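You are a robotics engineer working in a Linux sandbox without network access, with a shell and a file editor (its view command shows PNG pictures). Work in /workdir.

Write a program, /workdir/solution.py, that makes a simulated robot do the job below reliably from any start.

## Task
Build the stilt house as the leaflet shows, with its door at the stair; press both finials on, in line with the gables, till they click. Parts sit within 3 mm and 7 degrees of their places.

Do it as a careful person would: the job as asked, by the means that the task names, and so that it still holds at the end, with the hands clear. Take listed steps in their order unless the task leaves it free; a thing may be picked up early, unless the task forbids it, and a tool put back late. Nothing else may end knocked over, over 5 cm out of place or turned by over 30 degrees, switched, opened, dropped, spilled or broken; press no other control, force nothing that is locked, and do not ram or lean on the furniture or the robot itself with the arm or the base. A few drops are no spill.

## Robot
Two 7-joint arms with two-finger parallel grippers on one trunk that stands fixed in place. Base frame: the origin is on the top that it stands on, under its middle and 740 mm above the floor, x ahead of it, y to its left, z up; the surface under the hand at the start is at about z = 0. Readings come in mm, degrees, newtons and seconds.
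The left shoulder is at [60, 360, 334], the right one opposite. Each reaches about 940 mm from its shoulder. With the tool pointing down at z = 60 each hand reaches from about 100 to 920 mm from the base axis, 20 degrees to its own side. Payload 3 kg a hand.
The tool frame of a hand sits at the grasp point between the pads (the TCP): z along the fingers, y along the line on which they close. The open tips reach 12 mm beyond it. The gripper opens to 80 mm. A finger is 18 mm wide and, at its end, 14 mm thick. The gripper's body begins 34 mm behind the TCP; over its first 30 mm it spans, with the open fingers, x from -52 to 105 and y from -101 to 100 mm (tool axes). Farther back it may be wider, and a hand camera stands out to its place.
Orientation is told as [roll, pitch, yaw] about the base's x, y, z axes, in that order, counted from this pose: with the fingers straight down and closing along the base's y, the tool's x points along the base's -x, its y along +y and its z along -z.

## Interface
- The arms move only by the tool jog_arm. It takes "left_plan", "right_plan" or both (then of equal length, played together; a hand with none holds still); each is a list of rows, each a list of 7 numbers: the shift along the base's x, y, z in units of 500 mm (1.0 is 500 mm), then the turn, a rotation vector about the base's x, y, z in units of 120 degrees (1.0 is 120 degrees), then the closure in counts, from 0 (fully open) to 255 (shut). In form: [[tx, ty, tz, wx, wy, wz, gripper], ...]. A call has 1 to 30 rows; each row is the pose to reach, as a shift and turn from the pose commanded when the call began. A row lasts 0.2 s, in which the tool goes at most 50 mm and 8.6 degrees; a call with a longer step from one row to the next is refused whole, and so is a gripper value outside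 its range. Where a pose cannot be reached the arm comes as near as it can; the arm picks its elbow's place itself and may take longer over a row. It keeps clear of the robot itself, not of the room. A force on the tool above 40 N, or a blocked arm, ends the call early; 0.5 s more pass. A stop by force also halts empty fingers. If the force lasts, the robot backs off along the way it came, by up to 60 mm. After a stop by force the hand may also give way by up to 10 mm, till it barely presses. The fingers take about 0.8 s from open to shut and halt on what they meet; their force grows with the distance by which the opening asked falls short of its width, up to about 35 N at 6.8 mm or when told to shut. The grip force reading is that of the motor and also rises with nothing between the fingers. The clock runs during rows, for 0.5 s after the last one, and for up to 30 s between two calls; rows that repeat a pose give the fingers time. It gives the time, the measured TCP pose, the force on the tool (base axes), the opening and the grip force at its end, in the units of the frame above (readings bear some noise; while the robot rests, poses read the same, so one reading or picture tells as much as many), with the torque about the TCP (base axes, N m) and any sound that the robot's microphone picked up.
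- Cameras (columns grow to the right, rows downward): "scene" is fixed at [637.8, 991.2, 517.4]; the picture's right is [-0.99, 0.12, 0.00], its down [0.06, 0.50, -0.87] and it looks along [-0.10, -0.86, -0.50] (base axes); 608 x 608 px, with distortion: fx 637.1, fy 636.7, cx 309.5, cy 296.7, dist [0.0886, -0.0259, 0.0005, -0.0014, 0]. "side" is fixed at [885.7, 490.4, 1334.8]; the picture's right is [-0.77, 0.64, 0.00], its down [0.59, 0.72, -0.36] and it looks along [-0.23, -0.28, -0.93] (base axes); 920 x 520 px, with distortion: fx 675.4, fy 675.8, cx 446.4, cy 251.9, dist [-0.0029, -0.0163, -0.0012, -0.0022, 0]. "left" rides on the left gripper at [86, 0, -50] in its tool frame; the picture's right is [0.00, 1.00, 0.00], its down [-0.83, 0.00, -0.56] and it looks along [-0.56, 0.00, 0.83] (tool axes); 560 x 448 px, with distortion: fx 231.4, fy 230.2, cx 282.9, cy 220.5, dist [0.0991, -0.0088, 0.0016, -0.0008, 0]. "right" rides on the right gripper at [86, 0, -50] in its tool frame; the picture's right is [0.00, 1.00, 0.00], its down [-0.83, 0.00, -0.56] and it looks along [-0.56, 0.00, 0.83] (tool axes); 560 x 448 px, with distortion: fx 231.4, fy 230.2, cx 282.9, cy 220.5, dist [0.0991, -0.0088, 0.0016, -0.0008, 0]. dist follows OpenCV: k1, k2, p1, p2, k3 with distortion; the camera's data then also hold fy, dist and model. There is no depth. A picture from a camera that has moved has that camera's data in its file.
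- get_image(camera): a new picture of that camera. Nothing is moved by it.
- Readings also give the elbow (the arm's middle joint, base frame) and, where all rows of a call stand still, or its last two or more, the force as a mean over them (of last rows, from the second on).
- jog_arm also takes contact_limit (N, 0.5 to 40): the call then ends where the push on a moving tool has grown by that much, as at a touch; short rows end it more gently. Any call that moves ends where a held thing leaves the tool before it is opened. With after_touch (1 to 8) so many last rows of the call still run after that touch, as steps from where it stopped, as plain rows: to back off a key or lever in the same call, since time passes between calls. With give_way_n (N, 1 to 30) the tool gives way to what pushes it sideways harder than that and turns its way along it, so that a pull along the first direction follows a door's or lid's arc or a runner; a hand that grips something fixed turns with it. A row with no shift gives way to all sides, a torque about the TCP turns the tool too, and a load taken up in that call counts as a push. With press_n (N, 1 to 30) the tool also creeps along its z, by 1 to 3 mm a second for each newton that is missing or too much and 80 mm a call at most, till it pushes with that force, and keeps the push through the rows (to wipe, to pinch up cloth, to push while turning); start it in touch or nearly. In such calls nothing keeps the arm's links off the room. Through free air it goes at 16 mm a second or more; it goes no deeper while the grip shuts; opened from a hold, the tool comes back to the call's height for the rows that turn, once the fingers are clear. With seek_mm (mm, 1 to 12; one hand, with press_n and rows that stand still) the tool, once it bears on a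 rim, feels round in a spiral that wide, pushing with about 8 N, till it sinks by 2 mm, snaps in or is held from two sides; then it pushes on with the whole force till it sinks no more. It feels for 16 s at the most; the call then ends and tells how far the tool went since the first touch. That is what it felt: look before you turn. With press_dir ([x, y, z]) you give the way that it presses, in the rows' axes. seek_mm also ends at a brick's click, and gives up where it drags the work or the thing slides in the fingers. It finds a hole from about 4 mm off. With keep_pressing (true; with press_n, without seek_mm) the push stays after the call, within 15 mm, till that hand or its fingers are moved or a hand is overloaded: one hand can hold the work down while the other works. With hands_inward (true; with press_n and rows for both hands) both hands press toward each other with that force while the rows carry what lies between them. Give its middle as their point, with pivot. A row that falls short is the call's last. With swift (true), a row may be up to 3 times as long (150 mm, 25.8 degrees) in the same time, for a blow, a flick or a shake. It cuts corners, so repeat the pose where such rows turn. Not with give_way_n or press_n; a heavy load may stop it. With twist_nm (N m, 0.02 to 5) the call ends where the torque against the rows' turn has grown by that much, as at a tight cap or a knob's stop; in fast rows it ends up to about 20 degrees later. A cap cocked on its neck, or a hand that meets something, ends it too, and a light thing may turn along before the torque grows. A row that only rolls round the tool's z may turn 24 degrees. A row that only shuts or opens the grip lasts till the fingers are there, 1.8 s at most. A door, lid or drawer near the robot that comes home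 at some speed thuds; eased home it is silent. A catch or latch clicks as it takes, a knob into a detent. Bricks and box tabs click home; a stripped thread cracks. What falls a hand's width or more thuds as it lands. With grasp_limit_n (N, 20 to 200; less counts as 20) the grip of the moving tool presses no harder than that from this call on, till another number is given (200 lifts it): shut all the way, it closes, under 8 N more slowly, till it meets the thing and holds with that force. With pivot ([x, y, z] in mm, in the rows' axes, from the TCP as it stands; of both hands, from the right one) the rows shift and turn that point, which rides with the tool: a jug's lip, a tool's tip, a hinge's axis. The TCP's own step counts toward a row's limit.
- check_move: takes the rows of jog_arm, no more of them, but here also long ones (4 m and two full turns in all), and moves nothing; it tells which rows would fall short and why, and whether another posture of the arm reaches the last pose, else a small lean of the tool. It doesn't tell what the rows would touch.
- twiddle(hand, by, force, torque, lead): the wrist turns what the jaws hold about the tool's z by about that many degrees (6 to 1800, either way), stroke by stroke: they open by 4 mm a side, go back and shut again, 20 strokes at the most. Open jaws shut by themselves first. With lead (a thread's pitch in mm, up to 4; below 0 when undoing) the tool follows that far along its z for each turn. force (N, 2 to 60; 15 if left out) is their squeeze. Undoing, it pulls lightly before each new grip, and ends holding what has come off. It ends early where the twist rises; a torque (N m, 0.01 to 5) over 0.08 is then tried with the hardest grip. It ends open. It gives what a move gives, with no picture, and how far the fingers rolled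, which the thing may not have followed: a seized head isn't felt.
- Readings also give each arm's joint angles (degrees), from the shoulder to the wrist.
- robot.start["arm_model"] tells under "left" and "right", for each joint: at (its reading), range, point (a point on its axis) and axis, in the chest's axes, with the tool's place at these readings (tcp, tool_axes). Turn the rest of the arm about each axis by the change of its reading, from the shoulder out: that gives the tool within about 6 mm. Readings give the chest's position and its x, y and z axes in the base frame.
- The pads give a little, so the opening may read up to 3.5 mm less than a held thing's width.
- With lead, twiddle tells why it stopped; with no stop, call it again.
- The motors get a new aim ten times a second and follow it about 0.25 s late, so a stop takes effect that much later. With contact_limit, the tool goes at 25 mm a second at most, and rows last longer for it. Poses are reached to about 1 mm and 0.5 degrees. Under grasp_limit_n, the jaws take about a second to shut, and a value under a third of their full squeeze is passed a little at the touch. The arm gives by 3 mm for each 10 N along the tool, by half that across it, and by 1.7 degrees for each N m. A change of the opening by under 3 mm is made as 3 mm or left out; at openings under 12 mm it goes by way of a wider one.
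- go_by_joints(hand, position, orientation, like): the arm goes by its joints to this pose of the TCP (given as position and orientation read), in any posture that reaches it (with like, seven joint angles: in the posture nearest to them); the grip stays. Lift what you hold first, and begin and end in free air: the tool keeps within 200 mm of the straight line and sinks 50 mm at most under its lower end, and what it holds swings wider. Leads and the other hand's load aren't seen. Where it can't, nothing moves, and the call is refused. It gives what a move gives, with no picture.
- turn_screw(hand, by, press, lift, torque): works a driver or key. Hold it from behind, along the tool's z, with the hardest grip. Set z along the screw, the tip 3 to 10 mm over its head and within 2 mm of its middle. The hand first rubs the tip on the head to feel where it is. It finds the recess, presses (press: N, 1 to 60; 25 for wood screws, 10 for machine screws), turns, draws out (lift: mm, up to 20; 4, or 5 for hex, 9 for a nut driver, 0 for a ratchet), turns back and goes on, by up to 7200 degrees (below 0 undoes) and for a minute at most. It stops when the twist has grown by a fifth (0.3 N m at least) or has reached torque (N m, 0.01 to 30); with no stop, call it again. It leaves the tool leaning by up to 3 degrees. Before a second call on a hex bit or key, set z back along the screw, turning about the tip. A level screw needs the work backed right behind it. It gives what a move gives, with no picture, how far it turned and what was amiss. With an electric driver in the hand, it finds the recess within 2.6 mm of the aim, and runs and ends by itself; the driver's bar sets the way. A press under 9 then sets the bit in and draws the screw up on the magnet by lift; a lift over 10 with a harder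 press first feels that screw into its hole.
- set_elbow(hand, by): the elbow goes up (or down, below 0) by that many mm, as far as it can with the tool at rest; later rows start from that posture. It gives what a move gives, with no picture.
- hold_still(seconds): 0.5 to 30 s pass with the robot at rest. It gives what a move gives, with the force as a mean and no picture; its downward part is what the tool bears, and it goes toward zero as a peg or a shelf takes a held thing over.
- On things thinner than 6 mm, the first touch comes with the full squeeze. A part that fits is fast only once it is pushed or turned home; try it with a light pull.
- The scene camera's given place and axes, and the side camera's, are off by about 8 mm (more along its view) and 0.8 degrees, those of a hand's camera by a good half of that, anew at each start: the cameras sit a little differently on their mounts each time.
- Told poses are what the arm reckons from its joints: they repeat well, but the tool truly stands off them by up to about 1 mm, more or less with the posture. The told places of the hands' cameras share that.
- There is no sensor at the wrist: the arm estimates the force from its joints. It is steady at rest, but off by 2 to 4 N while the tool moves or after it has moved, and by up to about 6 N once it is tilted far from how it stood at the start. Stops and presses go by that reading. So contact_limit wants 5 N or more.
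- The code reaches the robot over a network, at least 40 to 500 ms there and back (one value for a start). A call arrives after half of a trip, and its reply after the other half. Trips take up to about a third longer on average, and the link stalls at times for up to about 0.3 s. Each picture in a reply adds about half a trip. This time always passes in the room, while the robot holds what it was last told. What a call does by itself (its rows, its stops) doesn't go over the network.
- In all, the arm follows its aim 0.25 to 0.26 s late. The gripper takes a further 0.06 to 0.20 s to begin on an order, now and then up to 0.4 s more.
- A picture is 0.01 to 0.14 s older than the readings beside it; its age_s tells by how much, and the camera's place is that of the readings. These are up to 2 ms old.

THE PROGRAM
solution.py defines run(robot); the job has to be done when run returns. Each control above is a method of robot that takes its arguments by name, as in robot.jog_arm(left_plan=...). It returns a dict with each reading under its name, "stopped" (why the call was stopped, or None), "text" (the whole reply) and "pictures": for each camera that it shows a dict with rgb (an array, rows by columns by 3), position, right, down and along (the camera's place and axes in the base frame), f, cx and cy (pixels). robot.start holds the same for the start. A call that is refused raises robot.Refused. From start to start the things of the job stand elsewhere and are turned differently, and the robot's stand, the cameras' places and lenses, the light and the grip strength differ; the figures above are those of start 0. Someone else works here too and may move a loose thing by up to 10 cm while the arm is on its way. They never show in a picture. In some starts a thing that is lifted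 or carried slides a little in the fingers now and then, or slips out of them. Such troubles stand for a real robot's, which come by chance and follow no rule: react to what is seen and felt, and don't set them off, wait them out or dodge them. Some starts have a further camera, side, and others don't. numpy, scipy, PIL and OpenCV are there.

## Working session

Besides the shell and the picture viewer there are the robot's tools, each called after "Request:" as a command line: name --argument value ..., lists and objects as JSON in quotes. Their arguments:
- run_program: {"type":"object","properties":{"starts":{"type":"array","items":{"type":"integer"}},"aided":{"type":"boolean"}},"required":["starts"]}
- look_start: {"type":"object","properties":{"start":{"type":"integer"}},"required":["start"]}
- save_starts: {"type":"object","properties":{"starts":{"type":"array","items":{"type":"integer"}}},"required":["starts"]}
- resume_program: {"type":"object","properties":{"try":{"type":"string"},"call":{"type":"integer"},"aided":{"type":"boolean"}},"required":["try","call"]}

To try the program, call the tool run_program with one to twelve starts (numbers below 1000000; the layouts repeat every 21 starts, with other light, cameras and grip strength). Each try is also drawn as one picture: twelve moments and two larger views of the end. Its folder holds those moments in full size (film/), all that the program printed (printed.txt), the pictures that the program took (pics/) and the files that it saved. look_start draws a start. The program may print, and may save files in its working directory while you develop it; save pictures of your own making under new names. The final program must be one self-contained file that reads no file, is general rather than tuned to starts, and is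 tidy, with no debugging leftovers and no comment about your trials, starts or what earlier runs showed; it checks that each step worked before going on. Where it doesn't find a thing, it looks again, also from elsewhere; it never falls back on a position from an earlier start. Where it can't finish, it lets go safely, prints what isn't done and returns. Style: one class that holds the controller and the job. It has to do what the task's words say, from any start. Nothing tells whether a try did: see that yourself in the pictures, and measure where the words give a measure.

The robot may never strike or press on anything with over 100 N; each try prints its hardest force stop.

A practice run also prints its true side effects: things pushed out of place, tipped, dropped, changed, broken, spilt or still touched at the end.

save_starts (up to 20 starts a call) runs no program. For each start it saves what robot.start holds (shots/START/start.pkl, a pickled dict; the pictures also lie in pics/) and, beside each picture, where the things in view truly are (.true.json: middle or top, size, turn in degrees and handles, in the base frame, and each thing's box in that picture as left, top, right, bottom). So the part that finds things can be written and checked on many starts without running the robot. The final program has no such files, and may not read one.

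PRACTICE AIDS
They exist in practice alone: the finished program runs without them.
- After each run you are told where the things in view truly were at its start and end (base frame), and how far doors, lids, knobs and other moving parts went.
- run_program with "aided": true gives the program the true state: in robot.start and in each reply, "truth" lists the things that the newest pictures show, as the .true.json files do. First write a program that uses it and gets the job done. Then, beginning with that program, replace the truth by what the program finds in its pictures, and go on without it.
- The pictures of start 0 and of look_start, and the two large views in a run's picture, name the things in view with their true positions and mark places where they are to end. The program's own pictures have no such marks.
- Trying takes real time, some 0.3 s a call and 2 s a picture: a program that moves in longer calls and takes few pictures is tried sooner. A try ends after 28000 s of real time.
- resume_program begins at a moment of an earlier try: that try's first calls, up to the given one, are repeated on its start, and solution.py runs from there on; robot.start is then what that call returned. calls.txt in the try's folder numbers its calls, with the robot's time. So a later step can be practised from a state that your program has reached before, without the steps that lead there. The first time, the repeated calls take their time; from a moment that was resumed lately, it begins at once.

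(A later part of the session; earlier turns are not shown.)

```bash
cd /workdir && cat > src/p5_views.py <<'E'
    # ------------------------------------------------------------------ pictures

    def look(self, arm):
        return self.make_view(arm, self.robot.get_image(camera=arm.name)["pictures"][arm.name])

    def make_view(self, arm, picture):
        """A hand's picture with its camera, and with the robot's own parts that may hide things."""
        told = self.pose(picture["position"])
        axes = [picture[name] for name in ("right", "down", "along")]
        told[:3, :3] = Rotation.from_matrix(np.transpose(axes)).as_matrix()
        self.note_camera(arm, told)
        other = self.other(arm)
        balls = [self.link_balls(each, each.joints) for each in (arm, other)]
        return Record(arm=arm, told=told, offset=np.eye(4), maps=None,
                      image=cv2.GaussianBlur(picture["rgb"].astype(np.float32), (0, 0), 0.5),
                      focus=np.array([picture["f"], picture["fy"]]), lens=picture["dist"],
                      centre=np.array([picture["cx"], picture["cy"]]),
                      balls=np.vstack([balls[0][:7], balls[1], self.foot_balls()]),
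                      hands=[(arm.tool, self.box_planes(self.hand_boxes(arm.opening)[:7])),
                             (other.tool, self.box_planes(self.hand_boxes(other.opening)))])

    def note_camera(self, arm, camera):
        """Takes the tool's pose from that of its camera, which is told more exactly."""
        arm.sightings.append((arm.told, camera))
        system = [np.hstack([tool[:3, :3], np.eye(3)]) for tool, _ in arm.sightings[:10]]
        gaps = [seen[:3, 3] - tool[:3, 3] for tool, seen in arm.sightings[:10]]
        system += [np.diag([0.02] * 3 + [0.5] * 3)]
        gaps += [0.02 * self.CAMERA_PLACE, np.zeros(3)]
        mount = np.linalg.lstsq(np.vstack(system), np.concatenate(gaps), rcond=None)[0][:3]
        arm.bias = camera[:3, 3] - self.carry(arm.told, mount)
        arm.tool = self.moved(arm.told, arm.bias)

    @staticmethod
    def box_planes(boxes):
        normals = np.vstack([np.eye(3), -np.eye(3)])
        return [np.column_stack([normals, np.concatenate([-high, low])]) for low, high in boxes]

    @staticmethod
    def camera(view):
        return view.told @ view.arm.eye @ view.offset

    @staticmethod
    def project(view, points):
        """Pixels of points in a camera's own frame; far outside for those out of its sight."""
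        depth = np.maximum(points[..., 2], 1e-3)
        x, y = points[..., 0] / depth, points[..., 1] / depth
        square = np.minimum(x * x + y * y, 3)
        k1, k2, p1, p2, k3 = view.lens
        stretch = 1 + square * (k1 + square * (k2 + square * k3))
        flat = np.stack([x * stretch + 2 * p1 * x * y + p2 * (square + 2 * x * x),
                         y * stretch + 2 * p2 * x * y + p1 * (square + 2 * y * y)], axis=-1)
        return np.where(square[..., None] < 3, flat * view.focus + view.centre, -1e4)

    @staticmethod
    def in_picture(view, pixels, rim=4):
        height, width = view.image.shape[:2]
        x, y = pixels[..., 0], pixels[..., 1]
        return (x > rim) & (y > rim) & (x < width - 1 - rim) & (y < height - 1 - rim)

    @staticmethod
    def ball_entry(balls, origin, ends):
        """The share of each way from the origin at which it first enters one of the balls."""
        ways, middles = ends - origin, balls[:, :3] - origin
        squares, along = (ways * ways).sum(axis=1)[:, None], ways @ middles.T
        room = along ** 2 - squares * ((middles * middles).sum(axis=1) - balls[:, 3] ** 2)
        entry = (along - np.sqrt(np.maximum(room, 0))) / squares
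        return np.where((room > 0) & (entry > 0), entry, np.inf).min(axis=1)

    def solid_entry(self, pose, solids, origin, ends):
        """The share of each way from the origin at which it first enters one of the solids."""
        origin, ends = self.carry(inv(pose), origin), self.carry(inv(pose), ends)
        first = np.full(len(ends), np.inf)
        for planes in solids:
            start = planes[:, :3] @ origin + planes[:, 3] + 0.15
            rates = (ends - origin) @ planes[:, :3].T + 1e-9
            shares = -start / rates
            entry = np.where(rates < 0, shares, -np.inf).max(axis=1)
            hit = (entry > 0) & (entry < np.where(rates > 0, shares, np.inf).min(axis=1))
            first = np.where(hit, np.minimum(first, entry), first)
        return first

    def sight(self, view, points, things):
        """The share of each line of sight to these points that is free; over 1 where all is."""
        origin = self.camera(view)[:3, 3]
        free = self.ball_entry(view.balls, origin, points)
        for pose, solids in view.hands:
            free = np.minimum(free, self.solid_entry(pose, solids, origin, points))
        for thing in things:
            ball = np.append(self.middle(thing), thing.shape.radius)
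            near = self.ball_entry(ball[None], origin, points) < 1
            near |= norm(ball[:3] - origin) < ball[3]
            if near.any():
                entry = self.solid_entry(thing.pose, thing.shape.planes, origin, points[near])
                free[near] = np.minimum(free[near], entry)
        return free

    def middle(self, thing):
        return self.carry(thing.pose, thing.shape.middle)

    # ------------------------------------------------------------------ laying shapes over edges

    @staticmethod
    def shown(edges, towards):
        """Which edges show from these directions: outlines, sharp creases and painted lines."""
        first, second = ((towards * edges[:, k:k + 3]).sum(axis=-1) for k in (6, 9))
        bend = (edges[:, 6:9] * edges[:, 9:]).sum(axis=1)
        marked = (bend < 0.8) | (bend > 0.9999)
        return ((first > 0) != (second > 0)) | (marked & (np.minimum(first, second) > 0.1))

    def visible_edges(self, view, thing, others):
        """Edge points of a thing in the camera's frame, with pixels, normals and weights."""
        seen, edges = inv(self.camera(view)) @ thing.pose, thing.shape.edges
        edges = edges[self.shown(edges, self.unit(inv(seen)[:3, 3] - edges[:, :3]))]
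        edges = edges[self.in_picture(view, self.project(view, self.carry(seen, edges[:, :3])))]
        edges = edges[self.sight(view, self.carry(thing.pose, edges[:, :3]), others) > 1]
        points = self.carry(seen, edges[:, :3])
        pixels = self.project(view, points)
        along = self.project(view, points + 0.1 * edges[:, 3:6] @ seen[:3, :3].T) - pixels
        weights = np.minimum(norm(along, axis=1) * 10 * thing.shape.step / 2, 1)
        return points, pixels, self.unit(along)[:, ::-1] * (-1, 1), weights

    @staticmethod
    def nearest_edge(view, pixels, normals, reach):
        """How far along each normal the picture's nearest good edge lies, and its strength."""
        steps = np.arange(-reach - 1, reach + 1.01, 0.5)
        profile = 0
        for aside in (-1, 0, 1):
            places = pixels + aside * normals[:, ::-1] * (1, -1)
            places = (places[:, None] + normals[:, None] * steps[:, None]).astype(np.float32)
            profile = profile + cv2.remap(view.image, places, None, cv2.INTER_CUBIC,
                                          borderMode=cv2.BORDER_REPLICATE) / 3
        slope = norm(profile[:, 2:] - profile[:, :-2], axis=2)
        before, here, after, steps = slope[:, :-2], slope[:, 1:-1], slope[:, 2:], steps[2:-2]
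        merit = here * ((here >= after) & (here > before)) * np.exp(-1.4 * (steps / reach) ** 2)
        best = np.arange(len(merit)), merit.argmax(axis=1)
        curve = np.minimum((before - 2 * here + after)[best], -1e-6)
        found = merit[best] > 0
        return (steps[best[1]] + 0.25 * (before - after)[best] / curve) * found, here[best] * found

    def edge_equations(self, view, thing, others, reach):
        """How edge pixels move with a thing and with the camera, how far they should, how surely."""
        points, pixels, normals, weights = self.visible_edges(view, thing, others)
        if len(points) < 5:
            return None
        gaps, strengths = self.nearest_edge(view, pixels, normals, reach)
        weights *= np.clip((strengths - 3) / 15, 0, 1) / (1 + (gaps / (0.3 * reach)) ** 2) ** 2
        rates = np.column_stack([((self.project(view, points + 0.01 * axis) - pixels)
                                  * normals).sum(axis=1) * 100 for axis in np.eye(3)])
        camera = self.camera(view)
        outer = rates @ camera[:3, :3].T
        levers = self.carry(camera, points) - thing.pose[:3, 3]
        return (np.hstack([outer, np.radians(np.cross(levers, outer))]),
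                -np.hstack([rates, np.radians(np.cross(points, rates))]),
                gaps, weights / (0.4 + 0.15 * reach) ** 2)

    def fit(self, views, free, fixed=(), reaches=(4, 3, 2, 1.5, 1.5), play=0.0, eyes=()):
        """Moves things until their edges lie on those of the pictures.

        free pairs each thing with its spread: a 6 x 6 matrix whose columns are the shifts and turns
        that it may well be off by. Each view may move by about play mm to suit the free and the
        fixed things, and the cameras of the arms in eyes may move on their mounts.
        """
        things = [thing for thing, _ in free]
        spreads = [spread for _, spread in free] + [self.spread(6, 1.5)] * len(eyes)
        spreads += [self.spread(play, play / 6)] * len(views)
        starts = [thing.pose for thing in things] + [arm.eye for arm in eyes]
        values = np.zeros((len(spreads), 6))
        others = things + [thing for thing in self.things if not self.among(thing, things)]
        for reach in reaches:
            system, pull = np.eye(values.size), -values.ravel()
            for slot, view in enumerate(views, len(starts)):
                slots = [slot] + [len(things) + k for k, arm in enumerate(eyes) if arm is view.arm]
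                for index, thing in enumerate(things + list(fixed)):
                    equations = self.edge_equations(view, thing, others, reach)
                    if equations:
                        by_thing, by_camera, gaps, weights = equations
                        blocks = {k: by_camera for k in slots}
                        blocks.update({index: by_thing} if index < len(things) else {})
                        rows = np.hstack([rates @ spreads[k] for k, rates in blocks.items()])
                        columns = np.concatenate([6 * k + np.arange(6) for k in blocks])
                        system[np.ix_(columns, columns)] += rows.T @ (rows * weights[:, None])
                        pull[columns] += rows.T @ (weights * gaps)
            values += np.linalg.solve(system, pull).reshape(-1, 6)
            changes = [np.split(spread @ value, 2) for spread, value in zip(spreads, values)]
            for thing, start, change in zip(things, starts, changes):
                thing.pose = self.moved(start, *change)
            for arm, start, change in zip(eyes, starts[len(things):], changes[len(things):]):
                arm.eye = start @ self.pose(*change)
            for view, change in zip(views, changes[len(starts):]):
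                view.offset = self.pose(*change) if play else view.offset

    @staticmethod
    def spread(shifts, turns, axes=np.eye(4)):
        """Likely shifts and turns along and about a pose's axes, as the columns of a matrix."""
        sizes = np.concatenate([np.broadcast_to(shifts, 3), np.broadcast_to(turns, 3)])
        return np.kron(np.eye(2), axes[:3, :3]) * sizes

    @staticmethod
    def among(thing, things):
        return any(thing is each for each in things)

    def make_thing(self, kind, pose):
        return Record(kind=kind, shape=self.shapes[kind], pose=pose, home=None)

E
python - <<'E'
import re
p='/workdir/src/p3_arm.py'; s=open(p).read()
s=s.replace("eye=np.eye(4), mount=None, bias=(np.zeros(3), np.zeros(3)), white=None,","eye=np.eye(4), sightings=[], bias=np.zeros(3), white=None,")
s=s.replace("self.moved(arm.told, *arm.bias)","self.moved(arm.told, arm.bias)")
s=s.replace('''    def arm_balls(''','''    def foot_balls(self):
        """Rows of middle and radius that enclose the columns under both shoulders."""
        return np.array([(x + ahead, y, z, radius) for x, y, _ in
                         (arm.points[0] for arm in self.arms.values())
                         for ahead, z, radius in ((-25, 20, 105), (0, 110, 70), (0, 190, 68),
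                                                  (0, 260, 75), (0, 335, 125))])

    def arm_balls(''')
open(p,'w').write(s)
p='/workdir/src/p0_head.py'; s=open(p).read()
s=s.replace('''    FULL_OPENING''','''    CAMERA_PLACE = np.array([86.0, 0.0, -50.0])
    COLOURS = ("any", "grey", "pale", "green", "tan", "yellow", "teal", "brown")
    FULL_OPENING''')
open(p,'w').write(s)
E
cat > dev/off.py <<'E'
"""offline harness"""
import sys,glob,pickle,time,numpy as np,cv2
sys.path.insert(0,'/workdir/dev')
from mos import mosaic
from types import SimpleNamespace as NS
from numpy.linalg import inv,norm
np.set_printoptions(precision=2,suppress=True,linewidth=200)
def build():
    src=''.join(open(f).read() for f in sorted(glob.glob('/workdir/src/p*.py')))
    open('/tmp/sol_off.py','w').write(src)
    g={'__name__':'sol'}; exec(compile(src,'/tmp/sol_off.py','exec'),g); return g['StiltHouseBuilder']
B=build()
KIND={'garden board':'board','house floor':'floor','tiled stair':'stair','model jar':'jar','house roof':'roof','crossed finial':'finial'}
def true_thing(b,t):
    k=KIND.get(t['name'],t['name']); c=np.array(t['centre'],float); T=b.spun(t['yaw'])
    if k=='finial': T=T@b.pose(turn=(0,90,0))
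    sh=b.shapes[k]; T[:3,3]=c-T[:3,:3]@sh.middle
    if k in('board','floor','stair','jar','roof','leaflet'): T[2,3]=0
    return b.make_thing(k,T)
def setarms(b,l):
    for h,a in b.arms.items():
        for k,v in l['arms'][h].items(): setattr(a,k,v)
        a.tool=b.moved(a.told,a.bias)
def survey(f):
    d=pickle.load(open(f,'rb')); b=B(NS(start=d['start'])); V=[]; th={}
    for l in d['log']:
        setarms(b,l); v=b.make_view(b.arms[l['hand']],l['pic']); v.tag=l['tag']; V.append(v)
        for t in l['truth']: th[(t['name'],tuple(t['centre']))]=t
    return b,V,[true_thing(b,t) for t in th.values()],list(th.values())
SURV=sorted(glob.glob('/workdir/runs/00[78]*/survey.pkl'))
def draw(b,v,things,scale=1,crop=None,size=300,pad=15,dots=True):
    P=[b.visible_edges(v,t,list(things)+[o for o in b.things if not b.among(o,things)])[1] for t in things]; uv=np.vstack(P+[np.zeros((0,2))])
    if crop is not None and len(crop):
        q=np.vstack([b.project(v,b.carry(inv(b.camera(v))@t.pose,t.shape.corners)) for t in crop]).clip(0,560)
        c=(q.min(0)+q.max(0))/2; s=size/((q.max(0)-q.min(0)).max()+2*pad); M=np.array([[s,0,size/2-s*c[0]],[0,s,size/2-s*c[1]]]); sz=(size,size)
    else: M=np.array([[scale,0,0],[0,scale,0.]]); sz=(int(560*scale),int(448*scale))
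    im=cv2.warpAffine(v.image,M,sz,flags=cv2.INTER_CUBIC).clip(0,255); im=(255*(im/255)**0.8).astype(np.uint8)
    if dots:
        for u in uv@M[:,:2].T+M[:,2]:
            x,y=int(round(u[0])),int(round(u[1]))
            if 0<=x<sz[0] and 0<=y<sz[1]: im[y:y+1+(M[0,0]>2),x:x+1+(M[0,0]>2)]=(0,0,255)
    return im
E
cat > /tmp/t1.py <<'E'
import sys; sys.path.insert(0,'/workdir/dev')
from off import *
out={}
for f in SURV:
    b,V,T,raw=survey(f); bd=[t for t in T if t.kind=='board'][0]; P0=bd.pose.copy(); b.things=[t for t in T if t.kind!='leaflet']
    t0=time.time()
    use=[v for i,v in enumerate(V) if i in(1,3,5) or v.tag=='cal']
    b.fit(use,[(bd,b.spread((5,5,0.5),(0.05,0.05,3)))],reaches=(12,9,6,4,3,2,1.5,1.5),play=0.3,eyes=list(b.arms.values()))
    print(f[-22:-11],round(time.time()-t0,1),*b.difference(P0,bd.pose),'|',*[np.concatenate(b.difference(np.eye(4),a.eye)) for a in b.arms.values()],'dv',np.sqrt(np.mean([np.concatenate(b.difference(np.eye(4),v.offset))**2 for v in use],0)))
    out[f]={h:a.eye for h,a in b.arms.items()}
pickle.dump(out,open('/workdir/dev/eyes.pkl','wb'))
print([t for t in raw if t['name'] in('leaflet',)], b.arms['left'].points[:2])
E
python /tmp/t1.py
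```

```text
/007_start0 0.3 [ 0.01 -0.73 -0.13] [-0.05  0.01  0.51] | [ 1.11  1.02  5.38 -0.34  0.16 -0.6 ] [ 1.52 -0.67  0.14 -0.21 -0.05  0.45] dv [0.22 0.39 0.18 0.04 0.03 0.01]
007_start11 0.4 [ 0.15 -1.04 -0.25] [-0.    0.01  0.31] | [ 0.47 -1.31  0.19 -0.25 -0.37  0.24] [-1.18  0.89  0.71 -0.07  0.14 -0.43] dv [0.24 0.05 0.24 0.01 0.03 0.01]
007_start19 0.4 [0.11 0.08 0.15] [-0.03 -0.01 -0.18] | [-3.27 -1.33  3.8   0.13 -0.04 -0.36] [ 1.99  1.26 -2.79  0.21 -0.46 -0.39] dv [0.18 0.13 0.11 0.01 0.03 0.01]
008_start44 0.4 [ 0.37 -0.68 -0.35] [-0.01 -0.03 -0.3 ] | [ 0.49 -3.63  5.71  0.3   0.13 -0.21] [ 2.96  1.69  5.96  0.29  0.32 -0.46] dv [0.38 0.18 0.15 0.02 0.04 0.01]
008_start47 0.4 [-0.36 -0.96 -0.17] [ 0.01 -0.05  0.24] | [ 3.56 -0.27  6.02  0.18  0.12  0.09] [-3.02  1.64 -0.17 -0.2   0.29  0.66] dv [0.25 0.15 0.08 0.02 0.03 0.02]
008_start48 0.4 [-0.83  0.94  0.31] [ 0.01 -0.02 -0.13] | [ 2.52 -1.02  4.16 -0.17  0.23 -0.15] [-2.56  0.08  6.49  0.14  0.03  0.76] dv [0.38 0.15 0.16 0.02 0.04 0.01]
008_start52 0.4 [-0.24  0.74  0.05] [ 0.01 -0.01  0.03] | [ 3.61 -1.11 -3.68  0.33  0.42 -0.24] [ 0.25 -0.61  2.05  0.07  0.19  0.35] dv [0.19 0.23 0.12 0.03 0.02 0.  ]
008_start55 0.4 [ 0.48  1.18 -0.15] [ 0.04 -0.04 -0.37] | [-1.71  2.38 -6.3  -0.8   0.32  0.29] [-3.08 -0.25 -8.49  0.16 -0.38  0.28] dv [0.2  0.3  0.2  0.04 0.03 0.01]
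008_start56 0.4 [ 0.87 -0.63  0.07] [-0.03  0.03  0.1 ] | [ 5.31  0.32 -1.04  0.25 -0.32  0.06] [-0.46 -1.91 -8.99 -0.01 -0.05  0.09] dv [0.14 0.18 0.14 0.02 0.02 0.02]
008_start57 0.4 [ 0.09 -1.18  0.35] [-0.05  0.03  0.61] | [ 4.18 -1.86 -3.99 -0.68  0.18 -0.33] [-0.72  5.73 -2.99 -0.57 -0.07  0.45] dv [0.3  0.15 0.27 0.01 0.04 0.01]
008_start60 0.4 [0.64 0.08 0.07] [-0.01  0.    0.22] | [ 1.25 -0.1  -1.26 -0.12  0.58  0.11] [-2.02 -0.81  0.53 -0.23  0.27 -0.2 ] dv [0.31 0.39 0.19 0.05 0.04 0.03]
[{'name': 'leaflet', 'centre': [265.0, 39.0, 133.0], 'size': [420.0, 193.0, 265.0], 'yaw': 91.0, 'tilt': 0, 'foot_top_z': [0.0, 265.0]}] [[ 59.9 359.9 334.1]
 [ 59.9 359.9 334.1]]
```

```bash
cd /workdir && cat >> dev/off.py <<'E'
def cal_survey(f):
    b,V,T,raw=survey(f); e=pickle.load(open('/workdir/dev/eyes.pkl','rb'))[f]
    for h,a in b.arms.items(): a.eye=e[h]
    return b,V,T
def ortho(b,v,T,xr,yr,s=2,grid=20):
    xs=np.arange(xr[0],xr[1],1/s); ys=np.arange(yr[1],yr[0],-1/s); X,Y=np.meshgrid(xs,ys)
    uv=b.project(v,b.carry(inv(b.camera(v))@T,np.stack([X,Y,0*X],-1))).astype(np.float32)
    im=cv2.remap(v.image,uv,None,cv2.INTER_CUBIC).clip(0,255).astype(np.uint8)
    if grid:
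        for x in range(int(np.ceil(xr[0]/grid)*grid),xr[1],grid):
            for y in range(int(np.ceil(yr[0]/grid)*grid),yr[1],grid):
                cv2.circle(im,(int((x-xr[0])*s),int((yr[1]-y)*s)),1 if (x%100 or y%100) else 3,(0,0,255) if x and y else (255,0,255),-1)
    return im
E
cat > /tmp/t2.py <<'E'
import sys; sys.path.insert(0,'/workdir/dev')
from off import *
b,V,T=cal_survey(SURV[1]); L=[t for t in T if t.kind=='leaflet'][0]
print(L.pose)
L.pose=L.pose@b.spun(-90)
ims=[draw(b,V[i],[L],scale=1.4) for i in (1,3,4,5)]
mosaic(ims,'/workdir/v/a.png',cols=2)
E
python /tmp/t2.py
```

```text
[[ -0.02  -1.     0.   260.  ]
 [  1.    -0.02   0.   173.  ]
 [  0.     0.     1.     0.  ]
 [  0.     0.     0.     1.  ]]
```

View /workdir/v/a.png

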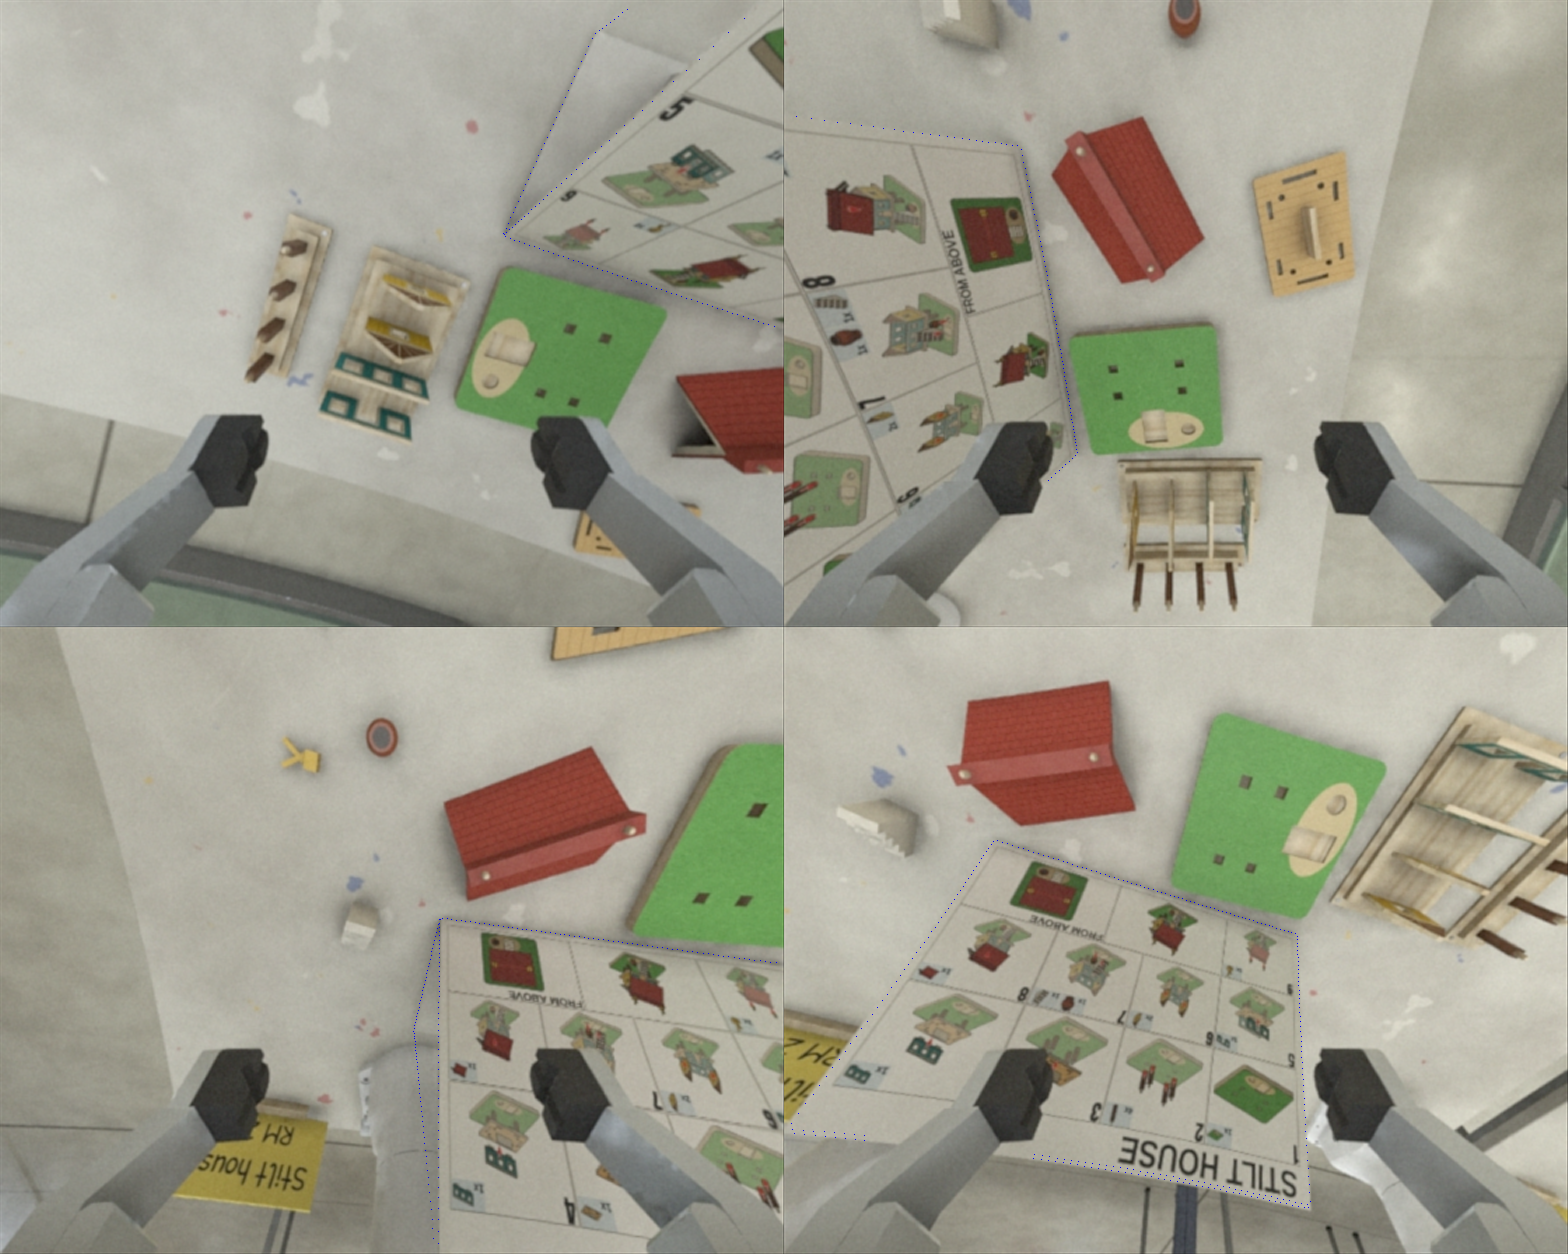

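```bash
cd /workdir && cat > /tmp/t2.py <<'E'
import sys; sys.path.insert(0,'/workdir/dev')
from off import *
ims=[]
for k in (1,10):
    b,V,T=cal_survey(SURV[k]); L=[t for t in T if t.kind=='leaflet'][0]
    L.pose=L.pose@b.spun(-90)
    up=b.unit(np.array([-150,0,262.])); F=np.eye(4); F[:3,0]=(0,1,0); F[:3,1]=up; F[:3,2]=np.cross(F[:3,0],up); F[:3,3]=(96,0,0)
    ims.append(ortho(b,V[5],L.pose@F,(-220,220),(-10,320),s=1.8))
mosaic(ims,'/workdir/v/a.png',cols=2)
ims=[]
for k in range(11):
    b,V,T=cal_survey(SURV[k]); ims.append(ortho(b,V[4],np.eye(4),(-250,300),(200,950),s=0.5,grid=100))
mosaic(ims,'/workdir/v/b.png',cols=6,labels=[f[-20:-11] for f in SURV])
E
python /tmp/t2.py
```

```text
(no output)
```

View /workdir/v/a.png

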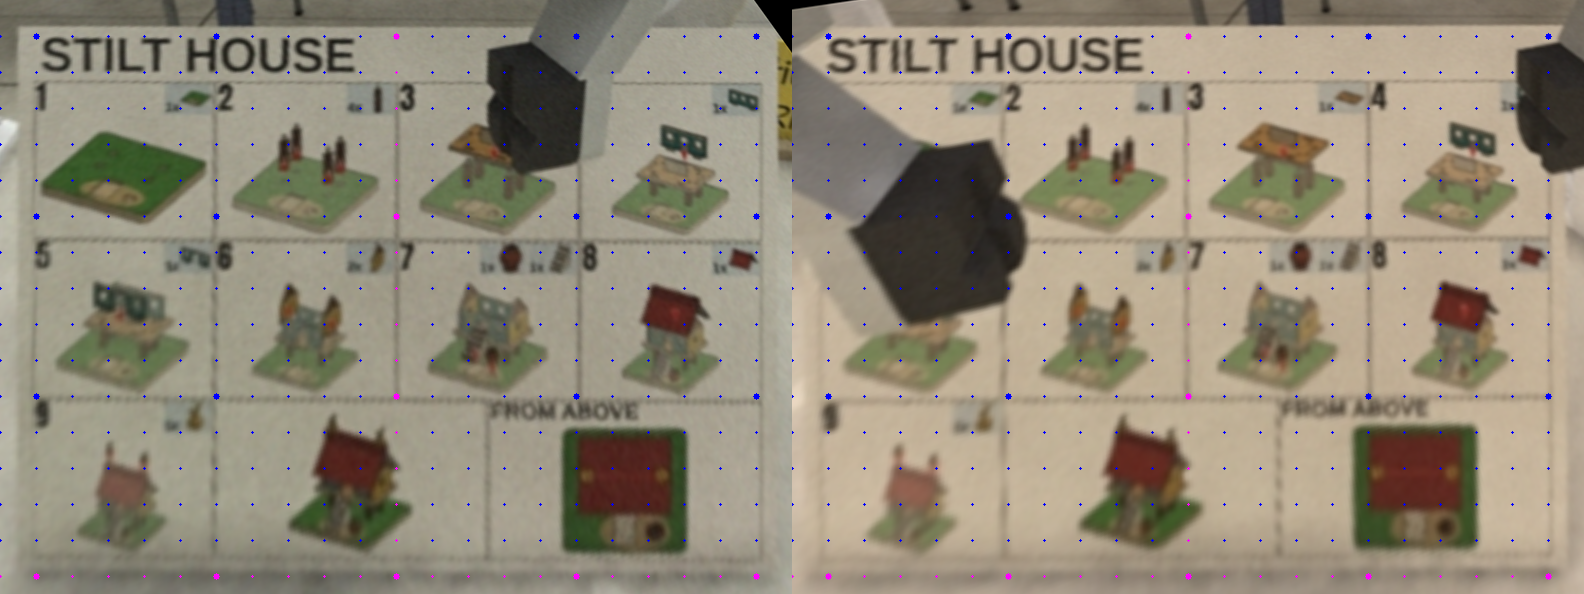

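View /workdir/v/b.png

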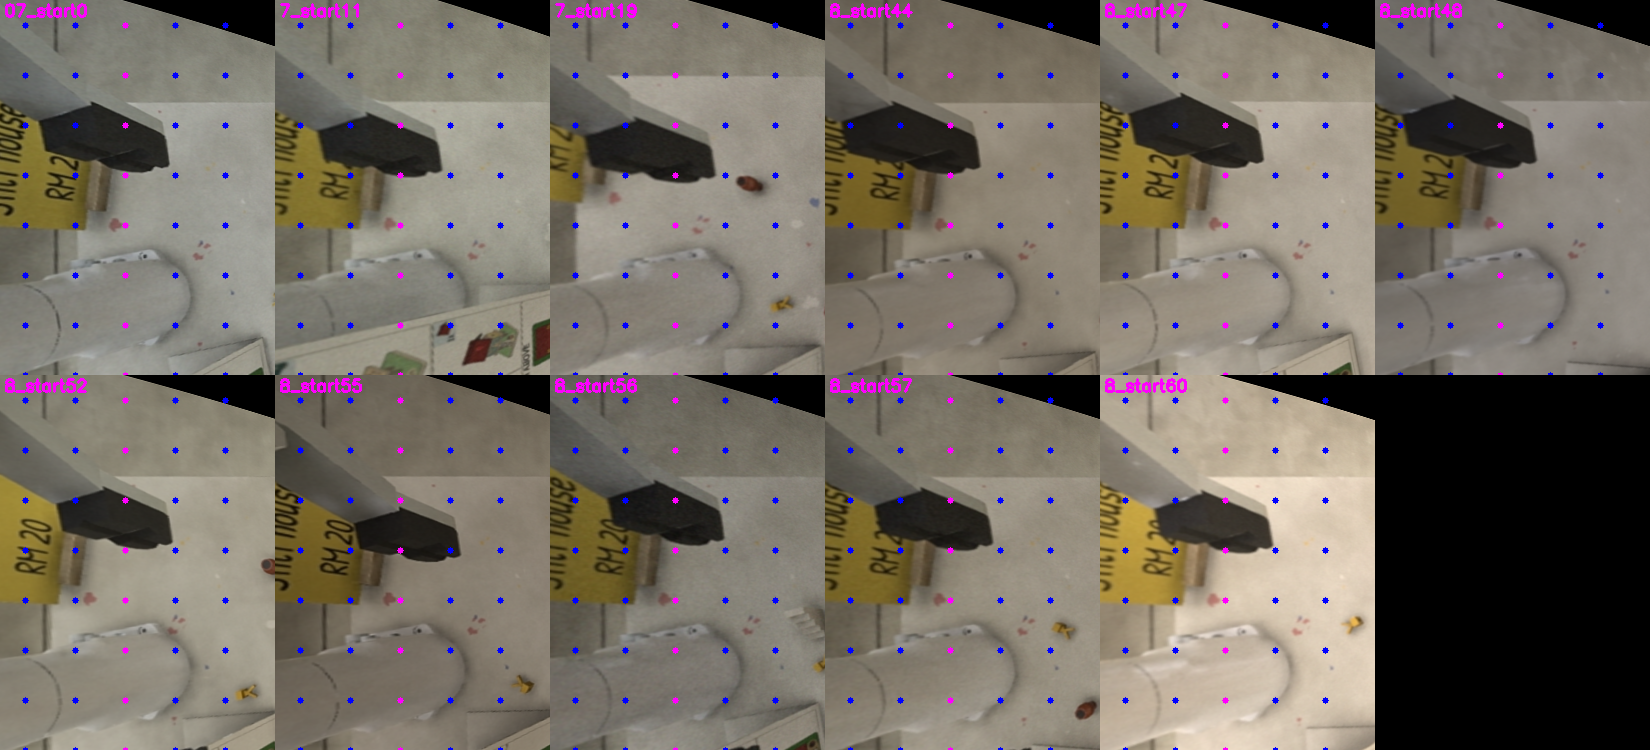

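```bash
cd /workdir && cat > /tmp/t3.py <<'E'
import sys; sys.path.insert(0,'/workdir/dev')
from off import *
from collections import defaultdict
S=defaultdict(list)
for f in SURV:
    b,V,T=cal_survey(f)
    for t in T:
        if t.kind=='leaflet': t.pose=t.pose@b.spun(-90)
    b.things=T; W={}
    for v in V[:6]:
        X,Y=np.meshgrid(np.arange(250,700,12.),np.arange(-400,650,12.)); P=np.column_stack([X.ravel(),Y.ravel(),0*X.ravel()+.5])
        uv=b.project(v,b.carry(inv(b.camera(v)),P)); ok=b.in_picture(v,uv); ok[ok]=b.sight(v,P[ok],[])>1
        c=v.image[uv[ok,1].astype(int),uv[ok,0].astype(int)]; w=np.median(c/c[:,1:2],0)*np.median(c[:,1]); W.setdefault(v.arm.name,[]).append(w)
    print(f[-20:-11],{h:(np.array(w)/np.array(w)[:,1:2]).mean(0) for h,w in W.items()},np.array(W['left'])[:,1].round(),(np.array(W['left'])/np.array(W['left'])[:,1:2]).std(0))
    for v in V:
        w=np.mean(W[v.arm.name],0); hsv=cv2.cvtColor((v.image/w).astype(np.float32),cv2.COLOR_RGB2HSV)
        for t in T:
            sk=t.shape.skin; P=b.carry(t.pose,sk[:,:3]); N=sk[:,3:]@t.pose[:3,:3].T; uv=b.project(v,b.carry(inv(b.camera(v)),P))
            ok=b.in_picture(v,uv)&((b.unit(b.camera(v)[:3,3]-P)*N).sum(1)>0.3)&(t.shape.colours>0)
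            if not ok.any(): continue
            ok[ok]=b.sight(v,P[ok],T)>1
            for c in np.unique(t.shape.colours[ok]):
                m=ok&(t.shape.colours==c); S[t.kind,b.COLOURS[c]].append(hsv[np.round(uv[m,1]).astype(int),np.round(uv[m,0]).astype(int)])
for k,a in S.items():
    a=np.vstack(a); a[:,0]=(a[:,0]+60)%360-60; q=np.percentile(a,[10,25,50,75,90],axis=0).T; print(k,'H',q[0].round(),'S',q[1],'V',q[2])
E
python /tmp/t3.py
```

```text
07_start0 {'right': array([1.04, 1.  , 0.92], dtype=float32), 'left': array([1.  , 1.  , 0.94], dtype=float32)} [153. 145. 158. 155.] [0. 0. 0.]
7_start11 {'right': array([1.01, 1.  , 0.93], dtype=float32), 'left': array([1.02, 1.  , 0.91], dtype=float32)} [180. 152. 155. 163.] [0. 0. 0.]
7_start19 {'right': array([0.99, 1.  , 0.93], dtype=float32), 'left': array([1.04, 1.  , 0.91], dtype=float32)} [145. 147. 138. 146.] [0. 0. 0.]
8_start44 {'right': array([1.09, 1.  , 0.88], dtype=float32), 'left': array([1.07, 1.  , 0.88], dtype=float32)} [140. 145. 133. 140.] [0. 0. 0.]
8_start47 {'right': array([1.04, 1.  , 0.91], dtype=float32), 'left': array([1.06, 1.  , 0.91], dtype=float32)} [161. 155. 167. 155.] [0. 0. 0.]
8_start48 {'right': array([1.04, 1.  , 0.91], dtype=float32), 'left': array([1.05, 1.  , 0.94], dtype=float32)} [127. 132. 139. 125.] [0. 0. 0.]
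8_start52 {'right': array([1.07, 1.  , 0.89], dtype=float32), 'left': array([1.04, 1.  , 0.89], dtype=float32)} [134. 139. 156. 130.] [0. 0. 0.]
8_start55 {'right': array([1.06, 1.  , 0.88], dtype=float32), 'left': array([1.08, 1.  , 0.89], dtype=float32)} [123. 123. 127. 137.] [0. 0. 0.]
8_start56 {'right': array([1.08, 1.  , 0.89], dtype=float32), 'left': array([1.04, 1.  , 0.92], dtype=float32)} [152. 141. 135. 138.] [0. 0. 0.]
8_start57 {'right': array([1.03, 1.  , 0.91], dtype=float32), 'left': array([1.06, 1.  , 0.89], dtype=float32)} [159. 147. 146. 157.] [0. 0. 0.]
8_start60 {'right': array([1.06, 1.  , 0.92], dtype=float32), 'left': array([1.09, 1.  , 0.89], dtype=float32)} [200. 188. 203. 181.] [0. 0. 0.]
('board', 'pale') H [36. 38. 42. 44. 55.] S [0.17 0.22 0.25 0.26 0.27] V [0.85 0.96 1.04 1.1  1.15]
('board', 'green') H [108. 109. 110. 111. 112.] S [0.4  0.43 0.45 0.47 0.48] V [0.72 0.76 0.81 0.85 0.89]
('stilt', 'brown') H [21. 23. 26. 31. 36.] S [0.17 0.27 0.42 0.52 0.56] V [0.34 0.38 0.45 0.65 0.89]
('floor', 'tan') H [34. 34. 35. 36. 37.] S [0.35 0.4  0.42 0.44 0.46] V [0.79 0.95 1.03 1.08 1.14]
('stair', 'grey') H [ 23.  34.  41.  66. 228.] S [0.01 0.02 0.06 0.09 0.11] V [0.65 0.75 0.86 1.02 1.14]
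('roof', 'brown') H [4. 5. 6. 7. 7.] S [0.52 0.64 0.67 0.69 0.71] V [0.59 0.65 0.7  0.74 0.79]
('finial', 'yellow') H [40. 42. 43. 44. 45.] S [0.28 0.42 0.54 0.62 0.67] V [0.55 0.65 0.88 1.04 1.11]
('window wall', 'teal') H [111. 150. 167. 172. 175.] S [0.14 0.23 0.44 0.55 0.59] V [0.31 0.35 0.4  0.48 0.56]
('door wall', 'teal') H [132. 158. 170. 175. 177.] S [0.14 0.26 0.47 0.58 0.62] V [0.32 0.36 0.42 0.48 0.59]
('gable', 'yellow') H [40. 42. 43. 44. 44.] S [0.46 0.67 0.81 0.86 0.9 ] V [0.54 0.59 0.68 0.75 0.8 ]
('jar', 'brown') H [11. 14. 15. 17. 18.] S [0.17 0.32 0.47 0.56 0.6 ] V [0.37 0.46 0.55 0.63 0.71]
```

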